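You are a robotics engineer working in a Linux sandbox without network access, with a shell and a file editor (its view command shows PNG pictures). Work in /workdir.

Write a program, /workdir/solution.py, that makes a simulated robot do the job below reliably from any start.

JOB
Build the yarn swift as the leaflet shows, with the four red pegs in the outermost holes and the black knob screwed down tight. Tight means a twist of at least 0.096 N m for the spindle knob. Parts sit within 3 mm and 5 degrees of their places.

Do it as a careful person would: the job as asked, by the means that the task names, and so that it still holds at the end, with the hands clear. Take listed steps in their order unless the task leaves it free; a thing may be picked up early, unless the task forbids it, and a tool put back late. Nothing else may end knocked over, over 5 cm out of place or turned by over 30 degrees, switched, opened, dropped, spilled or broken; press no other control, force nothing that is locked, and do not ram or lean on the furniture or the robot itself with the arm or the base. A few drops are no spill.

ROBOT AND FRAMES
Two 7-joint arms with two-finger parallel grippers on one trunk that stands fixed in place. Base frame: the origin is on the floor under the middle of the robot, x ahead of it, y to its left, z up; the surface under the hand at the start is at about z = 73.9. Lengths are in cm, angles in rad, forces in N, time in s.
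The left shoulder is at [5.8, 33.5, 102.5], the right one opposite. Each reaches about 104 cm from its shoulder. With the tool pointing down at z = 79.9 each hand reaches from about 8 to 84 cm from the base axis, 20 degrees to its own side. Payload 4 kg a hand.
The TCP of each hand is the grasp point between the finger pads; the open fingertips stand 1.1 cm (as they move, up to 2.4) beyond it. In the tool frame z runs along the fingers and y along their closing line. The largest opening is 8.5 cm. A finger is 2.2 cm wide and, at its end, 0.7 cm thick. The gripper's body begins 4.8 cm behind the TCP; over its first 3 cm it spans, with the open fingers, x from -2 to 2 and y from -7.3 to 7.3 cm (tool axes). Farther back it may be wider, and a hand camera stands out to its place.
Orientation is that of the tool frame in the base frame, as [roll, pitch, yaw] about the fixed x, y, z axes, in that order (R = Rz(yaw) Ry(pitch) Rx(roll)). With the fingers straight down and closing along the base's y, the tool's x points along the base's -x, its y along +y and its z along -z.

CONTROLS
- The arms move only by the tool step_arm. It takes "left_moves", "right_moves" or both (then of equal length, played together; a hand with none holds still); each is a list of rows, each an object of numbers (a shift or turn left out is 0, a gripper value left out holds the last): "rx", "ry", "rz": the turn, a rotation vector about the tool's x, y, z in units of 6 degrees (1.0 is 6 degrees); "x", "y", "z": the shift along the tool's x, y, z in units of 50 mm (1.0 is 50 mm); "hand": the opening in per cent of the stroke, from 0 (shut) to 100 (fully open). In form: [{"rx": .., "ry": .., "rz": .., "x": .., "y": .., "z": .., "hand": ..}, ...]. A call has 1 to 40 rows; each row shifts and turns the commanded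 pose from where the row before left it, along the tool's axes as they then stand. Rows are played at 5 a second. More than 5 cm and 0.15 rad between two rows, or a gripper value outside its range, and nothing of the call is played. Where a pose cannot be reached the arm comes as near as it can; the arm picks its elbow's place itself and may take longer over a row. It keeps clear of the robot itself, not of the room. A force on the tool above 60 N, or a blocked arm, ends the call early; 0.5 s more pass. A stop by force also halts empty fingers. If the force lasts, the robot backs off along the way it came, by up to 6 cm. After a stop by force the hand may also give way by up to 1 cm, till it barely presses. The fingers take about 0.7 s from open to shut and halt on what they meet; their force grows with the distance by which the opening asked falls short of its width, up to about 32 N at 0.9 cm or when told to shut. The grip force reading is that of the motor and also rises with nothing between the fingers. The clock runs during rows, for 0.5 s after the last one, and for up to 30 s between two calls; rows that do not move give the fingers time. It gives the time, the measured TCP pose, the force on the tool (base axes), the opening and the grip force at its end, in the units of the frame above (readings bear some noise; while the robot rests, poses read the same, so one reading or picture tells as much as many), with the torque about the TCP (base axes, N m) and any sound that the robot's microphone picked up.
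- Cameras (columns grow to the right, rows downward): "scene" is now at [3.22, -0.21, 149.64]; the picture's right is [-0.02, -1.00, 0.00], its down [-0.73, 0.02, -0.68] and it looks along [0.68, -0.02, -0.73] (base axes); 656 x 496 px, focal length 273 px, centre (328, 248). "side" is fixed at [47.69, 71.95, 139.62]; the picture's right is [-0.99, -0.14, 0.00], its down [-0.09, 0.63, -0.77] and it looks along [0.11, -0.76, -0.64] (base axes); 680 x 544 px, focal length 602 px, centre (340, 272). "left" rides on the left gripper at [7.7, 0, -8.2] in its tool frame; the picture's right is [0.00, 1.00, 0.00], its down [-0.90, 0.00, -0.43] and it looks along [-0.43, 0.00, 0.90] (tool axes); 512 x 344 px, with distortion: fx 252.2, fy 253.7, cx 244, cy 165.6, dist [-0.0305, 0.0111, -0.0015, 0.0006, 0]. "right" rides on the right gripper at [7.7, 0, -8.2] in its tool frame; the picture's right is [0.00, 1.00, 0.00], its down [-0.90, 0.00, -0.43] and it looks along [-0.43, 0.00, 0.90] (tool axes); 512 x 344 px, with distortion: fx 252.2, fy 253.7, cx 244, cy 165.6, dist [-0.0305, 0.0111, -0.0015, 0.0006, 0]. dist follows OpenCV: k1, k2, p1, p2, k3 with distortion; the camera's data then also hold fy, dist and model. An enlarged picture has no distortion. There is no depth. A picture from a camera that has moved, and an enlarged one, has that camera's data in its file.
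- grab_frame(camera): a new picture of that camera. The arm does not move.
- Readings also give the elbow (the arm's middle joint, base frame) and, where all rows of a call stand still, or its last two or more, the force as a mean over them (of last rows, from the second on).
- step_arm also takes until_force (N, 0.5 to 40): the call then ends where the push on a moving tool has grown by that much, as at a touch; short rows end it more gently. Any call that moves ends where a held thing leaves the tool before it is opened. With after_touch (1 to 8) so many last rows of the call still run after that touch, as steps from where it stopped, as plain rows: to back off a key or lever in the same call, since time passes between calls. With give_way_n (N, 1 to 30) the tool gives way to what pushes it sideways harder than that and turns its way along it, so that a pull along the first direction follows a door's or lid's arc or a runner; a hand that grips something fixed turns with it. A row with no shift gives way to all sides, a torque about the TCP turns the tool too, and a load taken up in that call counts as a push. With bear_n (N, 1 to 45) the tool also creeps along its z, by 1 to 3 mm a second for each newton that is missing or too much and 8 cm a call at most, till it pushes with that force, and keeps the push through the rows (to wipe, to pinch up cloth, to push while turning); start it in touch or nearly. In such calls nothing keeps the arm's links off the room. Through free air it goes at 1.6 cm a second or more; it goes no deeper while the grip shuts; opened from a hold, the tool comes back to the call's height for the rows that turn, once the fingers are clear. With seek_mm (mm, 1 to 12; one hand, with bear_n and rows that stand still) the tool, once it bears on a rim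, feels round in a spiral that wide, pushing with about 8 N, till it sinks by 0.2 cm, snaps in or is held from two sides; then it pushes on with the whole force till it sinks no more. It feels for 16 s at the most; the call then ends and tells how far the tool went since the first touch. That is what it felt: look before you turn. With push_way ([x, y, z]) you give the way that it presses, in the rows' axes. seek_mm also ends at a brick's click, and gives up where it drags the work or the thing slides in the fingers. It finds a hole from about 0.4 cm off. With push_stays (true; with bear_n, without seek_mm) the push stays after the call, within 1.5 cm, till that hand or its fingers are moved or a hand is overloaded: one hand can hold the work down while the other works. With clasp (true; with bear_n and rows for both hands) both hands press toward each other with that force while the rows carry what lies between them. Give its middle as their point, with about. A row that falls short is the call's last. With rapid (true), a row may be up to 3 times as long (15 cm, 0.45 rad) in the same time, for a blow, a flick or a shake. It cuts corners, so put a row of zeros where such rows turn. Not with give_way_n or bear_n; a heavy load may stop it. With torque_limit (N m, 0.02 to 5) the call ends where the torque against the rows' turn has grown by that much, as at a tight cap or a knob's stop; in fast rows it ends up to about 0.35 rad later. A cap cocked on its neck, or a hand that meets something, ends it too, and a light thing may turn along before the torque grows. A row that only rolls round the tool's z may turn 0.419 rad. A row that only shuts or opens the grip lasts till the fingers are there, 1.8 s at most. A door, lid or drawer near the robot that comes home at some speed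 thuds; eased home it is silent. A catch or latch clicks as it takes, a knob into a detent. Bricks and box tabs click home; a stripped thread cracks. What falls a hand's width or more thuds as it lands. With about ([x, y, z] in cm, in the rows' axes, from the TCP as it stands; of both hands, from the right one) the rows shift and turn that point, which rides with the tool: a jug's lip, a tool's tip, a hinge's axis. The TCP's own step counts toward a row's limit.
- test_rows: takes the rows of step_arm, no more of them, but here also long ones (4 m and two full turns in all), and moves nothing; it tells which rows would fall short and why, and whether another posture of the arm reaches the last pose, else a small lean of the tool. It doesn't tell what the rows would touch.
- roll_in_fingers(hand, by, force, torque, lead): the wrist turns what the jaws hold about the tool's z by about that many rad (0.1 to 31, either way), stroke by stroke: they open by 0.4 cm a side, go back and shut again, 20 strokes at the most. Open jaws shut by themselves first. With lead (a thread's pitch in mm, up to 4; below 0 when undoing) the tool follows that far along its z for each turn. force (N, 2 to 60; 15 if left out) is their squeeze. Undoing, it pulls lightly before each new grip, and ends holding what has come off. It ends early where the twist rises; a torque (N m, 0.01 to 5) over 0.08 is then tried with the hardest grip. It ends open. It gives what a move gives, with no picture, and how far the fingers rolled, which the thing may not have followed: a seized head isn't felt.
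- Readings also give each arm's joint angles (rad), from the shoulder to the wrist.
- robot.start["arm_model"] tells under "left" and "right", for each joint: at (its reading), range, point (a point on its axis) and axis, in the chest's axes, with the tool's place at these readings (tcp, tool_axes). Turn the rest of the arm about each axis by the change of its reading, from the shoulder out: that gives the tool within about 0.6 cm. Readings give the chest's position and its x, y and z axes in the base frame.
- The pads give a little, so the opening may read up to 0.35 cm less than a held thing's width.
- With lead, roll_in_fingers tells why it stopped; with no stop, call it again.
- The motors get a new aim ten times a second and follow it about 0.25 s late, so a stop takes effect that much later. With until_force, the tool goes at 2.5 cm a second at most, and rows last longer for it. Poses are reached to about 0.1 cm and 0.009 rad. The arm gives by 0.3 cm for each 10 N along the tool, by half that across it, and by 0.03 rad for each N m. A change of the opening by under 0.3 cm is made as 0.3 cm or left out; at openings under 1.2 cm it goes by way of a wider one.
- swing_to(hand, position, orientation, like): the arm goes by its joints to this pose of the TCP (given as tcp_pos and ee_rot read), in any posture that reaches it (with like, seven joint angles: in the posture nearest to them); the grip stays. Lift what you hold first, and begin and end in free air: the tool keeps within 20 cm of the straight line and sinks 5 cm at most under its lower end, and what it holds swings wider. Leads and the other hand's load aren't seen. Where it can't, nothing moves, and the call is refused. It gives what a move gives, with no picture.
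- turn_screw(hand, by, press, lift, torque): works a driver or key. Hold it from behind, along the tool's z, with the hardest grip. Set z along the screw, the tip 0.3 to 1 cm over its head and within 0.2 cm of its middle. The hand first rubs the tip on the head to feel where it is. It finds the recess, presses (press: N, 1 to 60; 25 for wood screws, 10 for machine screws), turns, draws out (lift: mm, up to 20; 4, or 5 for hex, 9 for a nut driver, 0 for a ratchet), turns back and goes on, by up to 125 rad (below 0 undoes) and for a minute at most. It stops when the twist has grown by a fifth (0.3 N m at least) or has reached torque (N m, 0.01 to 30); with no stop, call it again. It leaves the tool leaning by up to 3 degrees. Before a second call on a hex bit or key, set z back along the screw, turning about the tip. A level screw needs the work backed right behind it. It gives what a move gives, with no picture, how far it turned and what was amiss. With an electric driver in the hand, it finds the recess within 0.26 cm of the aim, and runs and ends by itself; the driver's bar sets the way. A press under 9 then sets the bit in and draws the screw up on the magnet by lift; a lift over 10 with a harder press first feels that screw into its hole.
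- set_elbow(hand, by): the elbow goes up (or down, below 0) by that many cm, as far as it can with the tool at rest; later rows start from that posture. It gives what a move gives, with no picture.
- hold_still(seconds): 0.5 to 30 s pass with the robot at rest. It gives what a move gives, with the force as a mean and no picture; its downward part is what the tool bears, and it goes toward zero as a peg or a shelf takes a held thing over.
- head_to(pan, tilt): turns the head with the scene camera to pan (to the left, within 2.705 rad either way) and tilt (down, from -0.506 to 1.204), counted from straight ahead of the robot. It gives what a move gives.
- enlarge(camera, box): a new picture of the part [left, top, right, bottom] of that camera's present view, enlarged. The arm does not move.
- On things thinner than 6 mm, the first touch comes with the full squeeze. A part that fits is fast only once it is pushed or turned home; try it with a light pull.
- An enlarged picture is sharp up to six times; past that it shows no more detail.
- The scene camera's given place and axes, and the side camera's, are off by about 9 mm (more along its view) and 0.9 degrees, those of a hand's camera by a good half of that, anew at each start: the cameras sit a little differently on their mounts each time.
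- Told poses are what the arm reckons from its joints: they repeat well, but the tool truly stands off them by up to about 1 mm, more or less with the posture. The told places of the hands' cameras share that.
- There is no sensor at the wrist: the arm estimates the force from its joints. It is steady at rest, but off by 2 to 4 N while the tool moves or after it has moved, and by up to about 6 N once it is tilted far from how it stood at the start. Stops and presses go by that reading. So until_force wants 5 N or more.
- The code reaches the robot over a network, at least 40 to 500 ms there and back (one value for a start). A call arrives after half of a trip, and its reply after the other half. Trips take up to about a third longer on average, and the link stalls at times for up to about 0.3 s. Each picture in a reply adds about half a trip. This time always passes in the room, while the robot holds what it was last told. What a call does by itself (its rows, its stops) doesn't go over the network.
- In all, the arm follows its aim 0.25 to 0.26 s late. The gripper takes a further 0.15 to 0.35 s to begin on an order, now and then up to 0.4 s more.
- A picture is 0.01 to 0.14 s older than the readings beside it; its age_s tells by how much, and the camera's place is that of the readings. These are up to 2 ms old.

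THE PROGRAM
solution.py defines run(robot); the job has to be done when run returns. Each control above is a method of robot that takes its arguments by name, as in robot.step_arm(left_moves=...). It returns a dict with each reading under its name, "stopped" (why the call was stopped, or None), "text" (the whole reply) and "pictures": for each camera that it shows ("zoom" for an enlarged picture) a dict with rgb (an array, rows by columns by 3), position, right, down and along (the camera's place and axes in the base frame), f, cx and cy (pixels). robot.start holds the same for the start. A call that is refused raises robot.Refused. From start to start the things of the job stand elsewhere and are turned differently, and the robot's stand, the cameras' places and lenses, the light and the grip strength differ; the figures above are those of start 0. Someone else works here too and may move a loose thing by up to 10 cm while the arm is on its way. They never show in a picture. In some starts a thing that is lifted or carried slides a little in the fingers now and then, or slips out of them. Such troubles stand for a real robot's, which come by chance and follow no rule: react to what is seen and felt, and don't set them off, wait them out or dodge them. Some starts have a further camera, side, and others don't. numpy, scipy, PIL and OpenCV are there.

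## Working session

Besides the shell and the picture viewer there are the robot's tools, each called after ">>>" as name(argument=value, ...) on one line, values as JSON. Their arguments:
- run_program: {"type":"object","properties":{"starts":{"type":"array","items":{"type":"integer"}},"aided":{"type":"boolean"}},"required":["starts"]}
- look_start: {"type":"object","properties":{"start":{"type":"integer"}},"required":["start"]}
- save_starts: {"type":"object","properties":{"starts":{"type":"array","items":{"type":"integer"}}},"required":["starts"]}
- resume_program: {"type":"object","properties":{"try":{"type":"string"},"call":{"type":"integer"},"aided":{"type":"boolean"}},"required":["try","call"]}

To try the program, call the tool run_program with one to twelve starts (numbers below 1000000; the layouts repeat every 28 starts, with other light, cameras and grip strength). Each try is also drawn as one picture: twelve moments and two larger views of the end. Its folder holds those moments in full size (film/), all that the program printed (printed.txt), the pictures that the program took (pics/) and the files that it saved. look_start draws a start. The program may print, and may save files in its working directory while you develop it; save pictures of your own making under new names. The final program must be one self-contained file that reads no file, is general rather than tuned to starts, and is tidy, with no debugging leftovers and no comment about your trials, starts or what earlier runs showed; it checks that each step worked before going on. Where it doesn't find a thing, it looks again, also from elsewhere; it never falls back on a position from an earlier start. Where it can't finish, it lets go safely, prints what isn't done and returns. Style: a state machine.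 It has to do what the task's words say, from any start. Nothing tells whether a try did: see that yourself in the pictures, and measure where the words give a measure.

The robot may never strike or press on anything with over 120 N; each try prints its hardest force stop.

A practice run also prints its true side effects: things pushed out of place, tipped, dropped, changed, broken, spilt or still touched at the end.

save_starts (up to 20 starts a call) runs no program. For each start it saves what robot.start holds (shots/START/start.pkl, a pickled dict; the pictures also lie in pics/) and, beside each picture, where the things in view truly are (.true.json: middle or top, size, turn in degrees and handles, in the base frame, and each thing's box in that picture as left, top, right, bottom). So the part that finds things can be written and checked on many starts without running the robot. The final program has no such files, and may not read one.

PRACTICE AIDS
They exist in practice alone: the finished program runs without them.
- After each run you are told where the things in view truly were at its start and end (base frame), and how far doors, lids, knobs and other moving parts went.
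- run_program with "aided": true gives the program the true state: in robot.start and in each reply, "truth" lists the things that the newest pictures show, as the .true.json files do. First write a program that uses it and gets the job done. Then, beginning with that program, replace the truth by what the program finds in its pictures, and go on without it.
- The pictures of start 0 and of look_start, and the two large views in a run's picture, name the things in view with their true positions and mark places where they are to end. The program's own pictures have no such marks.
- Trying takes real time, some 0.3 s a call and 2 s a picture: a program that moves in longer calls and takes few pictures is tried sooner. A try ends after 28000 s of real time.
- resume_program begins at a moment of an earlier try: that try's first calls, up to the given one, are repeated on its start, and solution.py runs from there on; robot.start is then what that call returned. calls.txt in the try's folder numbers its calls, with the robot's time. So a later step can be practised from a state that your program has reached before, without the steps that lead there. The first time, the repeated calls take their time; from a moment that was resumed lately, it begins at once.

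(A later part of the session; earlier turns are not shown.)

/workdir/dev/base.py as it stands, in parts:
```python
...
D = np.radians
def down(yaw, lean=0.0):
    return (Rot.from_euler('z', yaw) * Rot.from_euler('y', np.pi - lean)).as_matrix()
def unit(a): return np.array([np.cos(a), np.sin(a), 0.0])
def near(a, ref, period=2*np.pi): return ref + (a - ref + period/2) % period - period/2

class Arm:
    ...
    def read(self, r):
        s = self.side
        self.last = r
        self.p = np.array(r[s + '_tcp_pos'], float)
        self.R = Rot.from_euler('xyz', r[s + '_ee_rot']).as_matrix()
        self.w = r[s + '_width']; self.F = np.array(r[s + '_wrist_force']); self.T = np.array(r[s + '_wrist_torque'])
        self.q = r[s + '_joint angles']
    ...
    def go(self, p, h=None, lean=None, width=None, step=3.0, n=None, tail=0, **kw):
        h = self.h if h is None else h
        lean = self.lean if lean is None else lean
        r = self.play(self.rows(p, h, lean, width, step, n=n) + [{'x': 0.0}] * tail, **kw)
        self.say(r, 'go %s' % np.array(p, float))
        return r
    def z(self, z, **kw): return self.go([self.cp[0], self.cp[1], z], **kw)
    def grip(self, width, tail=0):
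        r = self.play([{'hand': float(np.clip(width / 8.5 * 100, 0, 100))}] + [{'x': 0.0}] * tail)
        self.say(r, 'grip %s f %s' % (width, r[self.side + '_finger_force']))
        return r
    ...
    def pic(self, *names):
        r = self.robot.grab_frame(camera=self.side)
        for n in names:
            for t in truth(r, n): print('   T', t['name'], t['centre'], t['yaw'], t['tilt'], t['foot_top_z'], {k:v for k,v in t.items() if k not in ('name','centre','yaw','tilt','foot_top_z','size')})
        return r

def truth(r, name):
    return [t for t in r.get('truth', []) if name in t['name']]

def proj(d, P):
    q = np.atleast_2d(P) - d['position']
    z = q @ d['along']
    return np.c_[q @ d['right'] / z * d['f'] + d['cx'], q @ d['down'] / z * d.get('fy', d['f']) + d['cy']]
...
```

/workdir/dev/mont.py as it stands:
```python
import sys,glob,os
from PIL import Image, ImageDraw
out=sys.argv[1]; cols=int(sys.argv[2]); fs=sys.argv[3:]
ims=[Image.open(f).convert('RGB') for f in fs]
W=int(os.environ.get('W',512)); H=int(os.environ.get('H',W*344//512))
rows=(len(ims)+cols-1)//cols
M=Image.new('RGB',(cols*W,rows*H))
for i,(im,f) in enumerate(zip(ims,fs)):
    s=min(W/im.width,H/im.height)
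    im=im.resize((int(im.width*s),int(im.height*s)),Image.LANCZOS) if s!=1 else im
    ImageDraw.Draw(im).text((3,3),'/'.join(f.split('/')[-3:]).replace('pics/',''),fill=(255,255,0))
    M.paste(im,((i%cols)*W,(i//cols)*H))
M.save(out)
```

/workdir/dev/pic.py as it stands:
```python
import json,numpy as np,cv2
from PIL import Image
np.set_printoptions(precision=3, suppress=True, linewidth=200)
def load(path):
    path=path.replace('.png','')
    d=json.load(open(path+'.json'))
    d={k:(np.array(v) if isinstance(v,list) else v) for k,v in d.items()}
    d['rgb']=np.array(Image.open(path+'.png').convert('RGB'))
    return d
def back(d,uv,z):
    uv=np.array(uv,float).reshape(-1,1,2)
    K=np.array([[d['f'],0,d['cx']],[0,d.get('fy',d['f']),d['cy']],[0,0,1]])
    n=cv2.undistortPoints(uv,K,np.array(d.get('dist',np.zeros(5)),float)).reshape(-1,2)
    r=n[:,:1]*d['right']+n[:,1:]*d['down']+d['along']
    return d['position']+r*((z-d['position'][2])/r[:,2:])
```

>>> run_program(starts=[0], aided=true)

```text
start 0: the program ran to its end; ended at 82 s after 74 calls; force stops 0; side effects: none; picture: runs/009_start0/film.png
truly, at the start (base frame, cm): swift foot middle [67.4, -1.4, 78.0], turned -96.0 degrees; bearing collar middle [60.8, -29.8, 75.3], turned -61.0 degrees; pale swift arm middle [50.0, 12.5, 75.4], turned 82.0 degrees; dark swift arm middle [53.6, -18.7, 75.4], turned -96.0 degrees; red swift peg middle [68.8, 33.0, 79.0], turned -96.0 degrees; red swift peg middle [74.5, 32.5, 79.0], turned -96.0 degrees; red swift peg middle [68.2, 27.3, 79.0], turned -96.0 degrees; red swift peg middle [73.9, 26.8, 79.0], turned -96.0 degrees; spindle knob middle [58.3, -34.7, 75.9], turned -104.0 degrees; green project tray middle [61.4, -0.8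, 74.9], turned -96.0 degrees
truly, at the end (base frame, cm): swift foot middle [67.3, -1.9, 78.0], turned -96.0 degrees; bearing collar middle [60.7, -30.2, 75.3], turned -62.0 degrees; pale swift arm middle [50.0, 12.1, 75.4], turned 82.0 degrees; dark swift arm middle [53.5, -19.1, 75.4], turned -96.0 degrees; red swift peg middle [70.0, 35.9, 75.4], turned 87.0 degrees; red swift peg middle [74.5, 31.7, 79.0], turned -105.0 degrees; red swift peg middle [58.0, 12.9, 75.4], turned -144.0 degrees; red swift peg middle [100.7, 37.4, 74.8], turned -145.0 degrees; spindle knob middle [58.2, -35.1, 75.9], turned -104.0 degrees; green project tray middle [61.3, -1.6, 74.9], turned -96.0 degrees; small yellow t-shirt middle [114.0, 37.5, 77.1], its own corners (two of the hem, then the upper outer ends) [[106.0, 37.8, 74.1], [113.3, 38.0, 74.1], [117.9, 27.2, 74.0], [109.3, 45.7, 74.0]], the middle of its top edge [122.1, 34.5, 74.4], 21% lying open
trial 81.3 -22 0.3
grip 0 f 31.4 [68.14 27.32 81.21] 1.71 [-2.7  0.5  0.9] False
     red swift peg [68.2, 27.3, 79.3] -96.0 0 [75.0, 83.6]
grip 4.2 f 0.1 [68.16 27.31 81.52] 4.25 [-2.2  0.3 -0.4] False
     red swift peg [68.2, 27.4, 79.0] -96.0 0 [74.7, 83.3]
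trial 81.3 -22 0.55
grip 0 f 31.9 [68.17 27.26 81.22] 1.77 [-3.3  1.4 -0.2] False
     red swift peg [68.2, 27.3, 79.6] -96.0 1 [75.2, 83.9]
grip 4.2 f 0.1 [68.15 27.28 81.77] 4.15 [-1.5 -0.9  0.4] False
     red swift peg [68.6, 27.2, 80.1] -106.0 20 [75.7, 84.5]
trial 81.3 -22 0.8
grip 0 f 31.9 [68.71 33.04 81.22] 1.71 [-3.3  0.8 -0.2] False
     red swift peg [68.8, 33.0, 79.9] -96.0 0 [75.6, 84.2]
grip 4.2 f 0.0 [68.72 33.05 82.05] 4.25 [-2.4  1.4  0.2] False
trial 79.5 -22 0.55
grip 0 f 31.6 [73.82 26.82 79.44] 1.64 [-1.3 -0.7  1.5] False
     red swift peg [73.9, 26.8, 79.5] -96.0 0 [75.2, 83.8]
grip 4.2 f 0.1 [73.84 26.84 79.93] 4.19 [-2.2 -1.8  1.4] False
     red swift peg [73.9, 26.8, 79.0] -96.0 0 [74.7, 83.3]
trial 79.5 -22 0.8
grip 0 f 31.8 [73.81 26.85 79.39] 1.64 [-1.5 -0.2  1.2] False
     red swift peg [73.8, 26.8, 79.8] -96.0 0 [75.5, 84.1]
grip 4.2 f 0.1 [73.77 26.83 80.18] 4.19 [-0.6  1.  -1.4] False
     red swift peg [73.8, 26.8, 79.0] -95.0 0 [74.7, 83.3]
trial 79.5 0 0.55
grip 0 f 31.7 [73.78 26.81 79.43] 1.64 [-2.7  0.4  1.4] False
     red swift peg [73.9, 26.8, 79.5] -95.0 0 [75.2, 83.8]
grip 4.2 f 0.0 [73.81 26.86 79.95] 4.19 [-1.2  1.3 -1.5] False
     red swift peg [73.9, 26.8, 79.0] -94.0 0 [74.7, 83.3]
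trial 79.5 0 0.8
grip 0 f 31.9 [73.76 26.81 79.37] 1.64 [-1.1  0.2 -1.1] False
     red swift peg [73.9, 26.8, 79.9] -94.0 0 [75.6, 84.2]
grip 4.2 f 0.0 [73.8  26.81 80.23] 4.19 [-1.1 -0.4 -0.1] False
     red swift peg [73.9, 26.8, 79.0] -92.0 0 [74.7, 83.3]
trial 81.3 0 0.55
grip 0 f 31.4 [73.79 26.85 81.16] 1.71 [-1.2 -0.9 -0.7] False
     red swift peg [73.9, 26.8, 79.6] -92.0 0 [75.3, 83.9]
grip 4.2 f 0.0 [73.79 26.88 81.72] 4.15 [-2.   1.8 -0.4] False
trial 81.3 0 0.8
grip 0 f 32.1 [74.37 31.89 81.16] 1.71 [-3.3 -6.  -0.9] False
     red swift peg [74.5, 31.8, 79.7] -105.0 2 [75.4, 84.0]
grip 4.2 f 0.1 [74.29 31.92 81.77] 4.19 [-2.8 -0.3 -0.9] False
     red swift peg [74.5, 31.7, 79.0] -105.0 0 [74.7, 83.3]
```

```bash
cd /workdir
cat > dev/e7.py <<'EOF'
import pickle
def run(robot):
    s = robot.start
    L = Arm(robot, 'left', s); R = Arm(robot, 'right', s)
    log = []; known = {}
    for A in (L, R): A.say = lambda r, tag: print(tag, r['stopped'], r['time_s']) if r['stopped'] or 'heard' in r['text'] else None
    def note(r, tag, A=None):
        for t in r['truth']:
            key = t['name']
            if 'peg' not in key:
                if key in known and np.linalg.norm(np.array(known[key]['centre']) - t['centre']) > 1 and not tag.startswith(('held', 'put')): print('MOVED', tag, key, known[key]['centre'], t['centre'], known[key]['yaw'], t['yaw'])
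                known[key] = t
        for k, p in r['pictures'].items():
            q = {a: b for a, b in p.items() if a != 'rgb'}
            q['png'] = cv2.imencode('.png', p['rgb'])[1]
            log.append(dict(tag=tag, cam=k, pic=q, truth=r['truth'], side=A and A.side, p=A and A.p, R=A and A.R, w=A and A.w))
        return r
    def get(n): return [v for k, v in known.items() if n in k][0]
    def shot(A, tag, P=None, half=60):
        d = note(robot.grab_frame(camera=A.side), tag, A)
        if P is not None:
            u, v = proj(d['pictures'][A.side], P)[0]
            u = np.clip(u, half * 1.5, 511 - half * 1.5); v = np.clip(v, half, 343 - half)
            note(robot.enlarge(camera=A.side, box=[int(u - half * 1.5), int(v - half), int(u + half * 1.5), int(v + half)]), tag, A)
        return d
    def psi(A, P): return np.arctan2(*(np.array(P) - A.sh)[1::-1])
    def lean_for(A, P):
        for l in (0, -12, -22, -32, -40):
            if np.linalg.norm(np.array(P) - 31 * down(psi(A, P) + np.pi, D(l))[:, 2] - A.sh) < 70.5: return D(l)
        return D(-40)
    def view(A, T, h, lean, d):
        Rm = down(h, lean)
        A.go(T - Rm @ (np.array([7.7, 0, -8.2]) + d * np.array([-0.43, 0, 0.903])), h, lean, width=8.5)
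    note(s, 'start')
    L.go([30, 55, 105], D(200)); R.go([30, -55, 105], D(160))
    robot.head_to(pan=0.0, tilt=0.85)
    r = note(robot.grab_frame(camera='scene'), 'survey')
    foot = get('foot'); mat = foot['foot_top_z'][0]
    F = np.array(foot['centre']); a = D(foot['yaw'] + 90); C = F - 6 * unit(a); C[2] = mat
    pegs = [t for t in r['truth'] if 'peg' in t['name']]
    for v in (-25, 25):
        u, w = proj(r['pictures']['scene'], C + v * unit(a + np.pi / 2))[0]
        note(robot.enlarge(camera='scene', box=[int(u - 95), int(w - 72), int(u + 95), int(w + 72)]), 'survey')
    def carry(A, name, P, k):
        p0 = A.cp.copy(); 
        for j, d in enumerate(([0, 0, 0], [0, 0, 3], [0, 0, 12], [-3, -8 * np.sign(A.sh[1]), 12], [0, 0, 12], [0, 0, 1])):
            if j: A.go(p0 + d, step=2.5)
            r = shot(A, 'held %s %d' % (name, j), A.p + A.R[:, 2] * k if j in (0, 4) else None, 70)
            ts = [t for t in r['truth'] if name in t['name']]
            if not ts: print(name, j, 'not in view', A.w); continue
            t = min(ts, key=lambda t: np.linalg.norm(t['centre'] - A.p))
            rel = t['centre'] - A.p
            if j == 0: rel0 = rel
            if np.linalg.norm(rel - rel0) > 0.17 or t['tilt'] > 0: print('SLIP', name, j, rel - rel0, t['tilt'], t['yaw'], A.w, r and A.last['time_s'])
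        A.go(p0, step=0.5, until_force=8); A.grip(5); A.z(mat + 16); shot(A, 'put ' + name)
    for A, name in ((L, 'pale'), (R, 'dark')):
        b = get(name); c = np.array(b['centre']); c[2] = b['foot_top_z'][1]; e = unit(D(b['yaw'])); sc = b['size'][0] / 42
        T = min((c + 15.3 * sc * e, c - 15.3 * sc * e), key=lambda P: abs(np.linalg.norm((P - A.sh)[:2]) - 45))
        ps = psi(A, T) + np.pi
        for h, l, d in ((0, 0, 32), (-100, 0, 20), (0, -30, 20), (0, 12, 22), (100, 0, 20)):
            view(A, T, ps + D(h), D(l), d); shot(A, 'calib ' + name, T, 60)
        b = get(name); c = np.array(b['centre'])
        h = near(D(b['yaw']), psi(A, c) + np.pi, np.pi); g = c + 3.3 * unit(h)
        A.go([g[0], g[1], mat + 11], h, 0, width=4.6); shot(A, 'over ' + name, c, 70)
        b = get(name); c = np.array(b['centre']); h = near(D(b['yaw']), h, np.pi); g = c + 3.3 * unit(h)
        A.go([g[0], g[1], mat + 6], h); A.z(mat + 2.6, step=1.5, until_force=15); A.grip(0)
        carry(A, name, c, 0)
        if A is R:
            for name, hz in (('collar', 2.55), ('knob', 3.7)):
                c = np.array(get(name)['centre']); h = psi(A, c) + np.pi; l = lean_for(A, c + [0, 0, 6])
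                A.go([c[0], c[1], mat + 14], h, l, width=8.5); shot(A, 'over ' + name, c, 45)
                c = np.array(get(name)['centre'])
                A.go([c[0], c[1], mat + 9], h, l); shot(A, 'over ' + name, c, 45)
                c = np.array(get(name)['centre']); z0 = get(name)['foot_top_z'][0]
                g = c - down(h, l)[:, 2] * 1.6; g[2] = z0 + hz + 0.15 * (l < 0)
                A.go(g + [0, 0, 4], width=4.6); A.go(g, step=1.5, until_force=15); A.grip(0)
                carry(A, name, c, 1.5)
        else:
            c = np.array(get('foot')['centre']); h = psi(A, c) + np.pi; l = lean_for(A, c + [0, 0, 12])
            for hz in (20, 12):
                A.go([c[0], c[1], mat + hz] + unit(h) * 3, h, l, width=8.5); shot(A, 'over foot', c, 110)
            A.z(mat + 20)
            if pegs:
                c = np.array(min(pegs, key=lambda t: np.linalg.norm(t['centre'] - A.sh))['centre']); h = a + np.pi; l = D(-22)
                A.go([c[0], c[1], mat + 18], h, l, width=8.5); shot(A, 'over peg', c, 70)
                A.go([c[0], c[1], mat + 13], h, l); r = shot(A, 'over peg', c, 70)
                c = np.array(min(truth(r, 'peg'), key=lambda t: np.linalg.norm(t['centre'] - c))['centre'])
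                A.go([c[0], c[1], mat + 12], width=3.6); A.z(mat + 4.9, step=2); A.grip(0)
                carry(A, 'peg', c, 1.5)
            A.go([30, 55, 105], D(200), 0)
    pickle.dump(log, open('log.pkl', 'wb'))
EOF
cat dev/base.py dev/e7.py > solution.py
```

```text
(no output)
```

>>> run_program(starts=[1,2,7,10,12,13], aided=true)

```text
start 1: the program ran to its end; ended at 209 s after 168 calls; force stops 0; side effects: none; picture: runs/010_start1/film.png
truly, at the start (base frame, cm): swift foot middle [67.3, -11.6, 78.8], turned -98.0 degrees; bearing collar middle [64.5, -33.8, 76.0], turned -43.0 degrees; pale swift arm middle [53.0, 9.9, 76.1], turned 81.0 degrees; dark swift arm middle [52.9, -28.6, 76.1], turned -98.0 degrees; red swift peg middle [69.8, 23.1, 79.8], turned -98.0 degrees; red swift peg middle [75.6, 22.3, 79.8], turned -98.0 degrees; red swift peg middle [69.1, 17.3, 79.8], turned -98.0 degrees; red swift peg middle [74.8, 16.6, 79.8], turned -98.0 degrees; spindle knob middle [59.8, -44.3, 76.7], turned -79.0 degrees; green project tray middle [61.4, -10.8, 75.7], turned -98.0 degrees
truly, at the end (base frame, cm): swift foot middle [67.3, -11.6, 78.8], turned -98.0 degrees; bearing collar middle [64.5, -33.8, 76.0], turned -43.0 degrees; pale swift arm middle [53.0, 9.9, 76.1], turned 81.0 degrees; dark swift arm middle [52.8, -28.6, 76.1], turned -98.0 degrees; red swift peg middle [69.9, 23.1, 79.8], turned -97.0 degrees; red swift peg middle [75.6, 22.3, 79.8], turned -98.0 degrees; red swift peg middle [69.0, 17.3, 79.8], turned -96.0 degrees; red swift peg middle [74.8, 16.6, 79.8], turned -98.0 degrees; spindle knob middle [59.7, -44.3, 76.7], turned -80.0 degrees; green project tray middle [61.4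, -10.8, 75.7], turned -98.0 degrees

start 2: the program ran to its end; ended at 237 s after 168 calls; force stops 0; side effects: none; picture: runs/010_start2/film.png
truly, at the start (base frame, cm): swift foot middle [65.1, -15.0, 78.9], turned -95.0 degrees; bearing collar middle [63.6, -41.2, 76.1], turned -52.0 degrees; pale swift arm middle [48.2, 0.0, 76.2], turned -95.0 degrees; dark swift arm middle [51.4, -32.8, 76.2], turned -95.0 degrees; red swift peg middle [66.3, 20.1, 79.9], turned -95.0 degrees; red swift peg middle [72.2, 19.6, 79.9], turned -95.0 degrees; red swift peg middle [65.8, 14.3, 79.9], turned -95.0 degrees; red swift peg middle [71.6, 13.8, 79.9], turned -95.0 degrees; spindle knob middle [59.1, -50.0, 76.8], turned 87.0 degrees; green project tray middle [59.2, -14.4, 75.8], turned -95.0 degrees
truly, at the end (base frame, cm): swift foot middle [65.1, -15.0, 78.9], turned -95.0 degrees; bearing collar middle [63.6, -41.2, 76.1], turned -51.0 degrees; pale swift arm middle [48.1, 0.1, 76.2], turned -95.0 degrees; dark swift arm middle [51.5, -32.8, 76.2], turned -95.0 degrees; red swift peg middle [66.3, 20.1, 79.9], turned -96.0 degrees; red swift peg middle [72.2, 19.6, 79.9], turned -95.0 degrees; red swift peg middle [65.8, 14.3, 79.9], turned -91.0 degrees; red swift peg middle [71.6, 13.8, 79.9], turned -95.0 degrees; spindle knob middle [59.1, -50.0, 76.8], turned 87.0 degrees; green project tray middle [59.2, -14.4, 75.8], turned -95.0 degrees

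start 7: the program ran to its end; ended at 202 s after 168 calls; force stops 0; side effects: none; picture: runs/010_start7/film.png
truly, at the start (base frame, cm): swift foot middle [64.8, -2.2, 78.5], turned -100.0 degrees; bearing collar middle [60.0, -25.8, 75.8], turned 140.0 degrees; pale swift arm middle [49.3, 16.0, 75.9], turned -100.0 degrees; dark swift arm middle [50.0, -18.3, 75.9], turned -100.0 degrees; red swift peg middle [68.3, 31.6, 79.4], turned -100.0 degrees; red swift peg middle [73.9, 30.6, 79.4], turned -100.0 degrees; red swift peg middle [67.3, 26.0, 79.4], turned -100.0 degrees; red swift peg middle [72.9, 25.0, 79.4], turned -100.0 degrees; spindle knob middle [55.5, -43.8, 75.9], turned 49.0 degrees; green project tray middle [58.8, -1.2, 75.4], turned -100.0 degrees
truly, at the end (base frame, cm): swift foot middle [64.8, -2.2, 78.5], turned -100.0 degrees; bearing collar middle [60.0, -25.8, 75.8], turned 140.0 degrees; pale swift arm middle [49.3, 16.0, 75.9], turned -100.0 degrees; dark swift arm middle [49.9, -18.3, 75.9], turned -100.0 degrees; red swift peg middle [54.0, 78.2, 49.9], turned 0.0 degrees; red swift peg middle [73.9, 30.6, 79.4], turned -100.0 degrees; red swift peg middle [67.3, 26.0, 79.4], turned -100.0 degrees; red swift peg middle [72.9, 25.0, 79.4], turned -100.0 degrees; spindle knob middle [55.5, -44.0, 75.9], turned 64.0 degrees
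go [67.3 26.  91. ] None 94.4

start 10: the program ran to its end; ended at 160 s after 168 calls; force stops 0; side effects: none; picture: runs/010_start10/film.png
truly, at the start (base frame, cm): swift foot middle [70.5, -3.6, 78.0], turned -94.0 degrees; bearing collar middle [66.3, -39.3, 75.3], turned -164.0 degrees; pale swift arm middle [54.3, 15.9, 75.4], turned -94.0 degrees; dark swift arm middle [57.4, -20.8, 75.4], turned -94.0 degrees; red swift peg middle [70.8, 30.0, 78.9], turned -94.0 degrees; red swift peg middle [76.4, 29.6, 78.9], turned -94.0 degrees; red swift peg middle [70.4, 24.4, 78.9], turned -94.0 degrees; red swift peg middle [75.9, 24.0, 78.9], turned -94.0 degrees; spindle knob middle [72.4, -34.9, 75.9], turned 28.0 degrees; green project tray middle [64.5, -3.1, 75.0], turned -94.0 degrees
truly, at the end (base frame, cm): swift foot middle [70.5, -3.6, 78.0], turned -94.0 degrees; bearing collar middle [66.4, -39.3, 75.3], turned -163.0 degrees; pale swift arm middle [54.3, 15.9, 75.4], turned -94.0 degrees; dark swift arm middle [57.4, -20.8, 75.4], turned -94.0 degrees; red swift peg middle [70.9, 30.0, 78.9], turned -95.0 degrees; red swift peg middle [76.4, 29.6, 78.9], turned -94.0 degrees; red swift peg middle [70.3, 24.5, 78.9], turned -89.0 degrees; red swift peg middle [75.9, 24.0, 78.9], turned -94.0 degrees; spindle knob middle [72.4, -34.9, 75.9], turned 29.0 degrees; green project tray middle [64.5, -3.1, 75.0], turned -94.0 degrees; green towel middle [109.5, -51.3, 76.1], its own corners [[102.4, -54.0, 74.3], [105.4, -61.5, 74.3], [116.9, -64.3, 77.3], [123.9, -37.2, 72.3]], 33% lying open; swift leaflet middle [107.1, -8.9, 86.5], turned -81.0 degrees

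start 12: the program ran to its end; ended at 247 s after 168 calls; force stops 0; side effects: wj arm low on the floor; picture: runs/010_start12/film.png
truly, at the start (base frame, cm): swift foot middle [76.6, 15.4, 78.6], turned -82.0 degrees; bearing collar middle [76.8, -16.6, 75.9], turned -14.0 degrees; pale swift arm middle [56.1, 31.3, 76.0], turned -82.0 degrees; dark swift arm middle [67.5, -4.8, 76.0], turned -82.0 degrees; red swift peg middle [69.4, 49.3, 79.6], turned -82.0 degrees; red swift peg middle [75.1, 50.1, 79.6], turned -82.0 degrees; red swift peg middle [70.3, 43.6, 79.6], turned -82.0 degrees; red swift peg middle [76.0, 44.4, 79.6], turned -82.0 degrees; spindle knob middle [73.2, -10.5, 76.5], turned 112.0 degrees; green project tray middle [70.6, 14.5, 75.5], turned -82.0 degrees
truly, at the end (base frame, cm): swift foot middle [76.6, 15.4, 78.6], turned -82.0 degrees; bearing collar middle [76.9, -16.8, 75.9], turned -15.0 degrees; pale swift arm middle [59.9, 23.9, 2.1], turned -84.0 degrees; dark swift arm middle [67.8, -4.7, 76.0], turned -84.0 degrees; red swift peg middle [69.4, 49.3, 79.6], turned -82.0 degrees; red swift peg middle [75.1, 50.1, 79.6], turned -82.0 degrees; red swift peg middle [70.3, 43.5, 79.6], turned -82.0 degrees; red swift peg middle [76.0, 44.4, 79.6], turned -82.0 degrees; spindle knob middle [73.3, -10.7, 76.5], turned 112.0 degrees; green project tray middle [70.6, 14.5, 75.5], turned -82.0 degrees
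go [52.64 26.57 89.7 ] stopped in row 4 (left hand): the held thing left the tool; the commanded pose is now the measured one 62.2
SLIP pale 3 [ -5.93  -1.04 -17.61] 92 -82.0 0.0 62.2
go [55.64 34.57 89.7 ] None 64.7
SLIP pale 4 [  3.75  -7.58 -85.63] 90 -84.0 0.0 64.7
SLIP pale 5 [  3.78  -7.49 -74.68] 90 -84.0 0.0 68.2
grip 0 f 61.7 stopped in row 1 (right hand): the held thing left the tool; the commanded pose is now the measured one 157.9
SLIP dark 1 [ 0.16  0.1  -2.96] 0 -84.0 0.0 160.8
SLIP dark 2 [  0.71   0.16 -11.86] 0 -84.0 0.0 163.2
SLIP dark 3 [  3.42  -7.84 -11.82] 0 -84.0 0.0 165.9
SLIP dark 4 [  0.68   0.2  -11.99] 0 -84.0 0.0 168.5
SLIP dark 5 [ 0.04  0.04 -0.98] 0 -84.0 0.0 172.1

start 13: the program ran to its end; ended at 152 s after 168 calls; force stops 0; side effects: none; picture: runs/010_start13/film.png
truly, at the start (base frame, cm): swift foot middle [74.9, 20.9, 78.0], turned -78.0 degrees; bearing collar middle [77.1, -10.5, 75.1], turned 98.0 degrees; pale swift arm middle [53.0, 36.0, 75.2], turned -78.0 degrees; dark swift arm middle [67.0, -0.5, 75.2], turned -78.0 degrees; red swift peg middle [65.6, 55.4, 79.0], turned -78.0 degrees; red swift peg middle [71.4, 56.6, 79.0], turned -78.0 degrees; red swift peg middle [66.8, 49.6, 79.0], turned -78.0 degrees; red swift peg middle [72.6, 50.8, 79.0], turned -78.0 degrees; spindle knob middle [81.8, -5.4, 75.8], turned -54.0 degrees; green project tray middle [69.1, 19.7, 74.8], turned -78.0 degrees
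truly, at the end (base frame, cm): swift foot middle [74.9, 20.9, 78.0], turned -78.0 degrees; bearing collar middle [77.1, -10.7, 75.1], turned 97.0 degrees; pale swift arm middle [53.1, 36.1, 75.2], turned -78.0 degrees; dark swift arm middle [65.8, -0.6, 75.2], turned -79.0 degrees; red swift peg middle [65.6, 55.4, 79.0], turned -79.0 degrees; red swift peg middle [71.4, 56.6, 79.0], turned -78.0 degrees; red swift peg middle [66.8, 49.5, 79.0], turned -78.0 degrees; red swift peg middle [72.6, 50.8, 79.0], turned -78.0 degrees; spindle knob middle [81.9, -5.8, 75.8], turned -57.0 degrees; green project tray middle [69.1, 19.7, 74.8], turned -78.0 degrees; swift leaflet middle [112.6, 20.4, 86.3], turned -79.0 degrees
go [52.31 39.23 89.  ] stopped in row 4 (left hand): the held thing left the tool; the commanded pose is now the measured one 40.2
SLIP pale 2 [  0.04   0.17 -12.06] 0 -78.0 0.0 40.2
SLIP pale 3 [  3.08   8.14 -11.92] 0 -78.0 0.0 41.6
SLIP pale 4 [  0.03   0.1  -11.91] 0 -78.0 0.0 43.0
SLIP pale 5 [ 0.11  0.2  -1.44] 0 -78.0 0.0 44.7
go [52.31 39.23 77.  ] stopped in row 2 (left hand): the force on the tool changed by as much as was asked; the commanded pose now lies on the row's line, as far along as the tool got 45.9
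go [67.69 -3.73 80.  ] stopped in row 2 (right hand): the held thing left the tool; the commanded pose is now the measured one 102.5
SLIP dark 1 [ 0.19  0.14 -1.93] 0 -79.0 0.0 102.5
SLIP dark 2 [ -2.21  -2.1  -10.59] 0 -79.0 0.0 104.1
SLIP dark 3 [  0.44 -10.21 -10.55] 0 -79.0 0.0 105.6
SLIP dark 4 [ -2.2   -2.11 -10.61] 0 -79.0 0.0 107.1
SLIP dark 5 [-2.68 -2.21 -0.01] 0 -79.0 0.0 108.9
go [67.69 -3.73 77.  ] stopped in row 2 (right hand): the force on the tool changed by as much as was asked; the commanded pose now lies on the row's line, as far along as the tool got 110.1
```

```bash
cd /workdir; ls runs/010_start12; ls -la --time-style=full-iso runs/010_*/log.pkl; cat > dev/lg.py <<'EOF'
import pickle,cv2,numpy as np
from PIL import Image, ImageDraw
np.set_printoptions(precision=3, suppress=True, linewidth=200)
def log(run):
    L=pickle.load(open(f'/workdir/runs/{run}/log.pkl','rb'))
    for e in L: e['pic']['rgb']=cv2.imdecode(e['pic']['png'],1)
    return L
def mont(ims,cols,out='/workdir/dev/m.png',W=512,labels=None):
    H=W*344//512
    M=Image.new('RGB',(cols*W,((len(ims)+cols-1)//cols)*H))
    for i,a in enumerate(ims):
        im=Image.fromarray(a); s=min(W/im.width,H/im.height)
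        if s!=1: im=im.resize((int(im.width*s),int(im.height*s)),Image.LANCZOS)
        if labels: ImageDraw.Draw(im).text((3,3),labels[i],fill=(255,255,0))
        M.paste(im,((i%cols)*W,(i//cols)*H))
    M.save(out)
EOF
python3 - <<'EOF'
import sys; sys.path.insert(0,'dev')
from lg import *
ims=[];lab=[]
for run,tags in (('010_start12',['held pale 0','held pale 1','held pale 2','held dark 0']),('010_start13',['held pale 0','held pale 1','held dark 0','held dark 1']),('010_start7',['held peg 0','held peg 1','held peg 2','held peg 3'])):
    for e in log(run):
        if e['tag'] in tags and e['cam']!='zoom':
            ims.append(e['pic']['rgb']); lab.append(run+' '+e['tag'])
            n=e['tag'].split()[1]
            print(run,e['tag'],e['p'],e['w'],[(t['centre'],t['foot_top_z'],t['yaw']) for t in e['truth'] if n in t['name']][:1])
mont(ims,4,W=384,labels=lab)
EOF
```

```text
calls.txt
film
film.png
log.pkl
pics
printed.txt
solution.py
-rw-r--r-- 1 agent agent 20643267 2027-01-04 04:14:25.994079674 +0000 runs/010_start1/log.pkl
-rw-r--r-- 1 agent agent 21924164 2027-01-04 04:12:59.582076029 +0000 runs/010_start10/log.pkl
-rw-r--r-- 1 agent agent 26028575 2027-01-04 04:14:54.386080871 +0000 runs/010_start12/log.pkl
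-rw-r--r-- 1 agent agent 23852587 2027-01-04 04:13:01.454076108 +0000 runs/010_start13/log.pkl
-rw-r--r-- 1 agent agent 21231482 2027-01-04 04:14:19.786079412 +0000 runs/010_start2/log.pkl
-rw-r--r-- 1 agent agent 20663849 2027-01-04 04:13:34.838077516 +0000 runs/010_start7/log.pkl
010_start12 held pale 0 [55.62 34.45 77.84] 3.07 [([56.1, 31.3, 76.0], [75.1, 76.8], -82.0)]
010_start12 held pale 1 [55.66 34.46 80.84] 3.07 [([56.1, 31.3, 78.9], [77.9, 79.9], -82.0)]
010_start12 held pale 2 [55.62 34.53 89.81] 3.07 [([56.1, 31.3, 87.9], [86.9, 88.9], -82.0)]
010_start12 held dark 0 [66.62 -9.09 79.2 ] 0.0 [([67.8, -4.7, 76.0], [75.1, 76.8], -84.0)]
010_start13 held pale 0 [52.25 39.29 77.08] 3.16 [([52.9, 36.0, 75.2], [74.4, 76.1], -78.0)]
010_start13 held pale 1 [52.27 39.22 80.12] 3.16 [([52.9, 36.0, 78.3], [77.4, 79.2], -78.0)]
010_start13 held dark 0 [65.38 -6.06 78.49] 0.0 [([66.0, -0.6, 75.2], [74.4, 76.1], -78.0)]
010_start13 held dark 1 [64.99 -6.2  80.42] 0.0 [([65.8, -0.6, 75.2], [74.4, 76.1], -79.0)]
010_start7 held peg 0 [67.35 25.92 80.22] 1.6 [([68.3, 31.6, 79.4], [75.2, 83.7], -99.0)]
010_start7 held peg 1 [67.33 25.94 83.17] 1.6 [([68.3, 31.6, 79.4], [75.2, 83.7], -99.0)]
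010_start7 held peg 2 [67.31 25.95 92.23] 1.6 [([68.3, 31.6, 79.4], [75.2, 83.7], -99.0)]
010_start7 held peg 3 [64.34 17.98 92.21] 1.6 [([68.3, 31.6, 79.4], [75.2, 83.7], -99.0)]
```

View /workdir/dev/m.png

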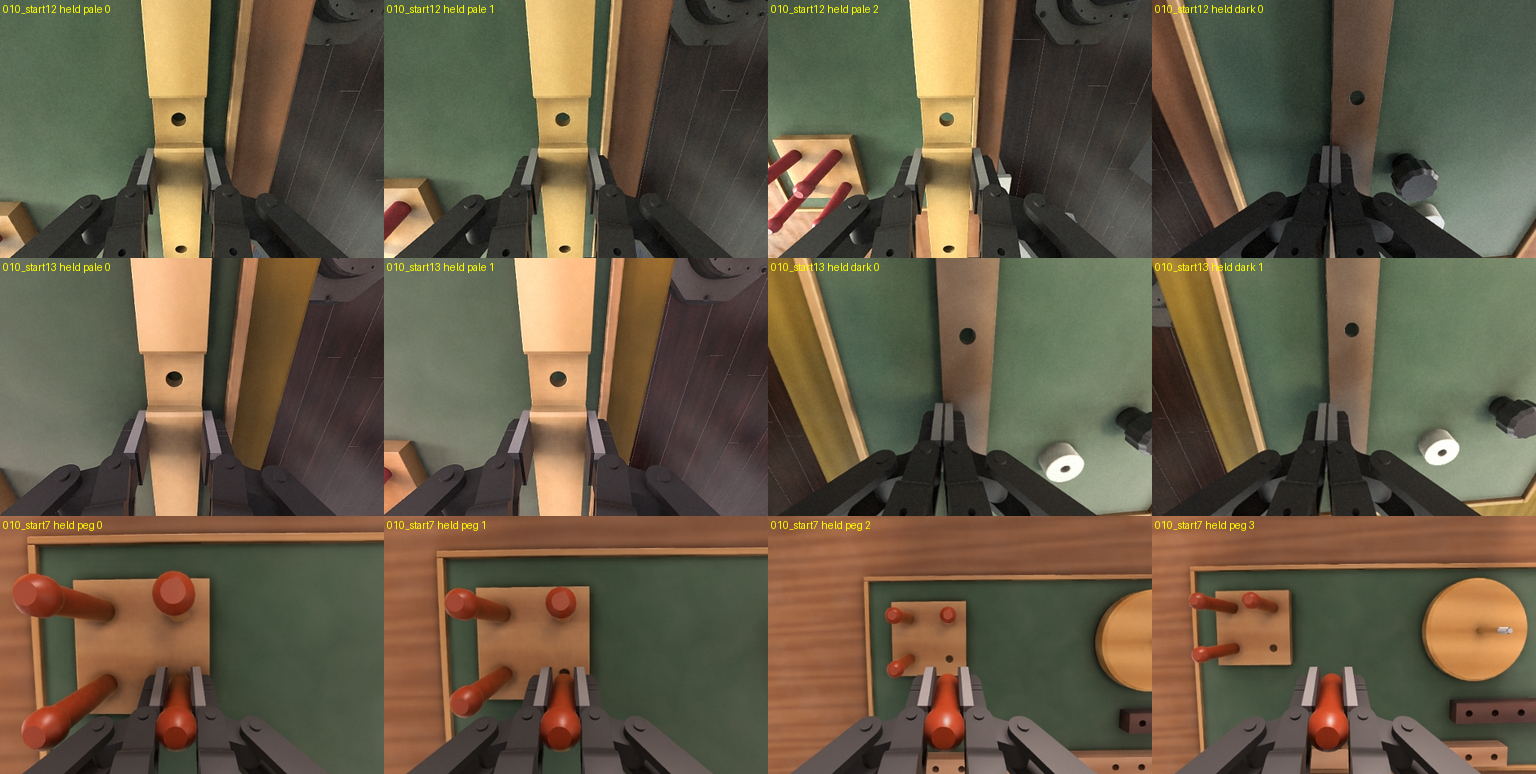

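```bash
cd /workdir
cat > dev/e8.py <<'EOF'
def run(robot):
    s = robot.start
    L = Arm(robot, 'left', s); R = Arm(robot, 'right', s)
    L.go([50, 20, 100], D(180))
    R.go([50, -12, 105], D(90))
    R.go([50, -12, 112], D(90), D(64))
    import pickle; out = []
    for h, w in ((180, 8.5), (180, 3), (90, 3), (90, 8.5), (90, 1.6), (90, 5)):
        L.go([50, 20, 100], D(h), width=w, tail=4)
        r = robot.enlarge(camera='right', box=[120, 20, 370, 230])
        lp = robot.grab_frame(camera='left')['pictures']['left']
        out.append((L.p, L.R, L.w, r['pictures']['zoom'], lp))
    pickle.dump(out, open('g.pkl', 'wb'))
EOF
cat dev/base.py dev/e8.py > solution.py
```

```text
(no output)
```

>>> run_program(starts=[0])

```text
start 0: the program ran to its end; ended at 33 s after 21 calls; force stops 0; side effects: none; picture: runs/011_start0/film.png
truly, at the start (base frame, cm): swift foot middle [67.4, -1.4, 78.0], turned -96.0 degrees; bearing collar middle [60.8, -29.8, 75.3], turned -61.0 degrees; pale swift arm middle [50.0, 12.5, 75.4], turned 82.0 degrees; dark swift arm middle [53.6, -18.7, 75.4], turned -96.0 degrees; red swift peg middle [68.8, 33.0, 79.0], turned -96.0 degrees; red swift peg middle [74.5, 32.5, 79.0], turned -96.0 degrees; red swift peg middle [68.2, 27.3, 79.0], turned -96.0 degrees; red swift peg middle [73.9, 26.8, 79.0], turned -96.0 degrees; spindle knob middle [58.3, -34.7, 75.9], turned -104.0 degrees; green project tray middle [61.4, -0.8, 74.9], turned -96.0 degrees
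truly, at the end (base frame, cm): swift foot middle [67.4, -1.4, 78.0], turned -96.0 degrees; bearing collar middle [60.8, -29.8, 75.3], turned -61.0 degrees; pale swift arm middle [50.0, 12.5, 75.4], turned 82.0 degrees; dark swift arm middle [53.6, -18.7, 75.4], turned -96.0 degrees; red swift peg middle [68.8, 33.0, 79.0], turned -96.0 degrees; red swift peg middle [74.5, 32.5, 79.0], turned -96.0 degrees; red swift peg middle [68.2, 27.3, 79.0], turned -96.0 degrees; red swift peg middle [73.9, 26.8, 79.0], turned -96.0 degrees; spindle knob middle [58.3, -34.7, 75.9], turned -104.0 degrees; green project tray middle [61.4, -0.8, 74.9], turned -96.0 degrees
l go [ 50.  20. 100.] got [ 50.01  19.99 100.06] rot(deg) [ 0.09  0.29 -0.  ] w 8.53 F [-2.   0.8 -0.1] T [ 0.01 -0.38 -0.04] q7 -0.347 t 5.2  
r go [ 50. -12. 105.] got [ 50.   -12.02 105.09] rot(deg) [ 0.06  0.21 -0.18] w 8.53 F [-0.4 -1.1  0.9] T [ 0.17 -0.21  0.06] q7 -1.911 t 12.7  
r go [ 50. -12. 112.] got [ 50.03 -12.08 112.21] rot(deg) [-0.   -0.17  0.05] w 8.53 F [0.  0.6 0.2] T [-0.03 -0.13  0.06] q7 -1.026 t 14.9  
l go [ 50.  20. 100.] got [ 50.01  19.98 100.07] rot(deg) [ 0.09  0.23 -0.23] w 8.53 F [-0.8  0.2 -1.2] T [ 0.   -0.2  -0.08] q7 -0.344 t 16.5  
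l go [ 50.  20. 100.] got [ 50.01  19.99 100.07] rot(deg) [0.09 0.23 0.23] w 3.01 F [-1.5  0.9 -1.2] T [-0.14 -0.25 -0.04] q7 -0.351 t 19.6  
l go [ 50.  20. 100.] got [ 49.98  19.94 100.06] rot(deg) [-0.    0.09  0.16] w 3.01 F [-2.3  0.6  0.6] T [-0.01 -0.32 -0.13] q7 1.082 t 23.9  
l go [ 50.  20. 100.] got [ 49.98  19.94 100.06] rot(deg) [-0.    0.09  0.16] w 8.53 F [-2.4  0.4  0.7] T [ 0.02 -0.33 -0.13] q7 1.082 t 26.6  
l go [ 50.  20. 100.] got [ 49.98  19.94 100.06] rot(deg) [-0.    0.09  0.16] w 1.61 F [-2.4  0.7  0.7] T [-0.02 -0.32 -0.12] q7 1.082 t 29.4  
l go [ 50.  20. 100.] got [ 49.98  19.94 100.06] rot(deg) [-0.    0.09  0.16] w 4.99 F [-2.5  0.6  0.6] T [ 0.   -0.35 -0.13] q7 1.082 t 32.2
```

```bash
cd /workdir; cat > dev/gv.py <<'EOF'
import sys; sys.path.insert(0,'dev')
from lg import *
exec(open('dev/base.py').read())
out=pickle.load(open('runs/011_start0/g.pkl','rb'))
ims=[]
for i,(p,R,w,z,lp) in enumerate(out):
    ax=0 if i in (0,1) else 1
    # rectify on the tool plane through the axis
    s=22; a=np.arange(-13*s,13*s)/s; b=np.arange(-16*s,4*s)/s
    A,B=np.meshgrid(a,b); P=np.zeros(A.shape+(3,)); P[...,ax]=A; P[...,2]=B
    uv=proj(z,P.reshape(-1,3)@R.T+p).reshape(A.shape+(2,)).astype(np.float32)
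    im=cv2.remap(z['rgb'],uv[...,0],uv[...,1],cv2.INTER_LINEAR)
    im=(255*(im/255)**0.6).astype(np.uint8)
    for k in range(-12,13,2):
        cv2.line(im,((k+13)*s,0),((k+13)*s,im.shape[0]),(255,255,0) if k==0 else (0,160,255),1); cv2.putText(im,str(k),((k+13)*s+2,im.shape[0]-4),0,0.4,(255,0,0))
    for k in range(-16,4,2):
        cv2.line(im,(0,(k+16)*s),(im.shape[1],(k+16)*s),(255,255,0) if k==0 else (0,160,255),1); cv2.putText(im,str(k),(2,(k+16)*s-2),0,0.4,(255,0,0))
    ims.append(im); print(w,z['position'],z['along'])
Image.fromarray(np.vstack([np.hstack([ims[0],ims[1]]),np.hstack([ims[2],ims[3]])])).save('dev/m.png')
EOF
python3 dev/gv.py
```

```text
8.53 [ 50.18 -22.81 108.85] [-0.    1.   -0.01]
3.01 [ 50.18 -22.81 108.85] [-0.    1.   -0.01]
3.01 [ 50.18 -22.8  108.85] [-0.    1.   -0.01]
8.53 [ 50.18 -22.8  108.85] [-0.    1.   -0.01]
1.61 [ 50.18 -22.8  108.85] [-0.    1.   -0.01]
4.99 [ 50.18 -22.8  108.85] [-0.    1.   -0.01]
```

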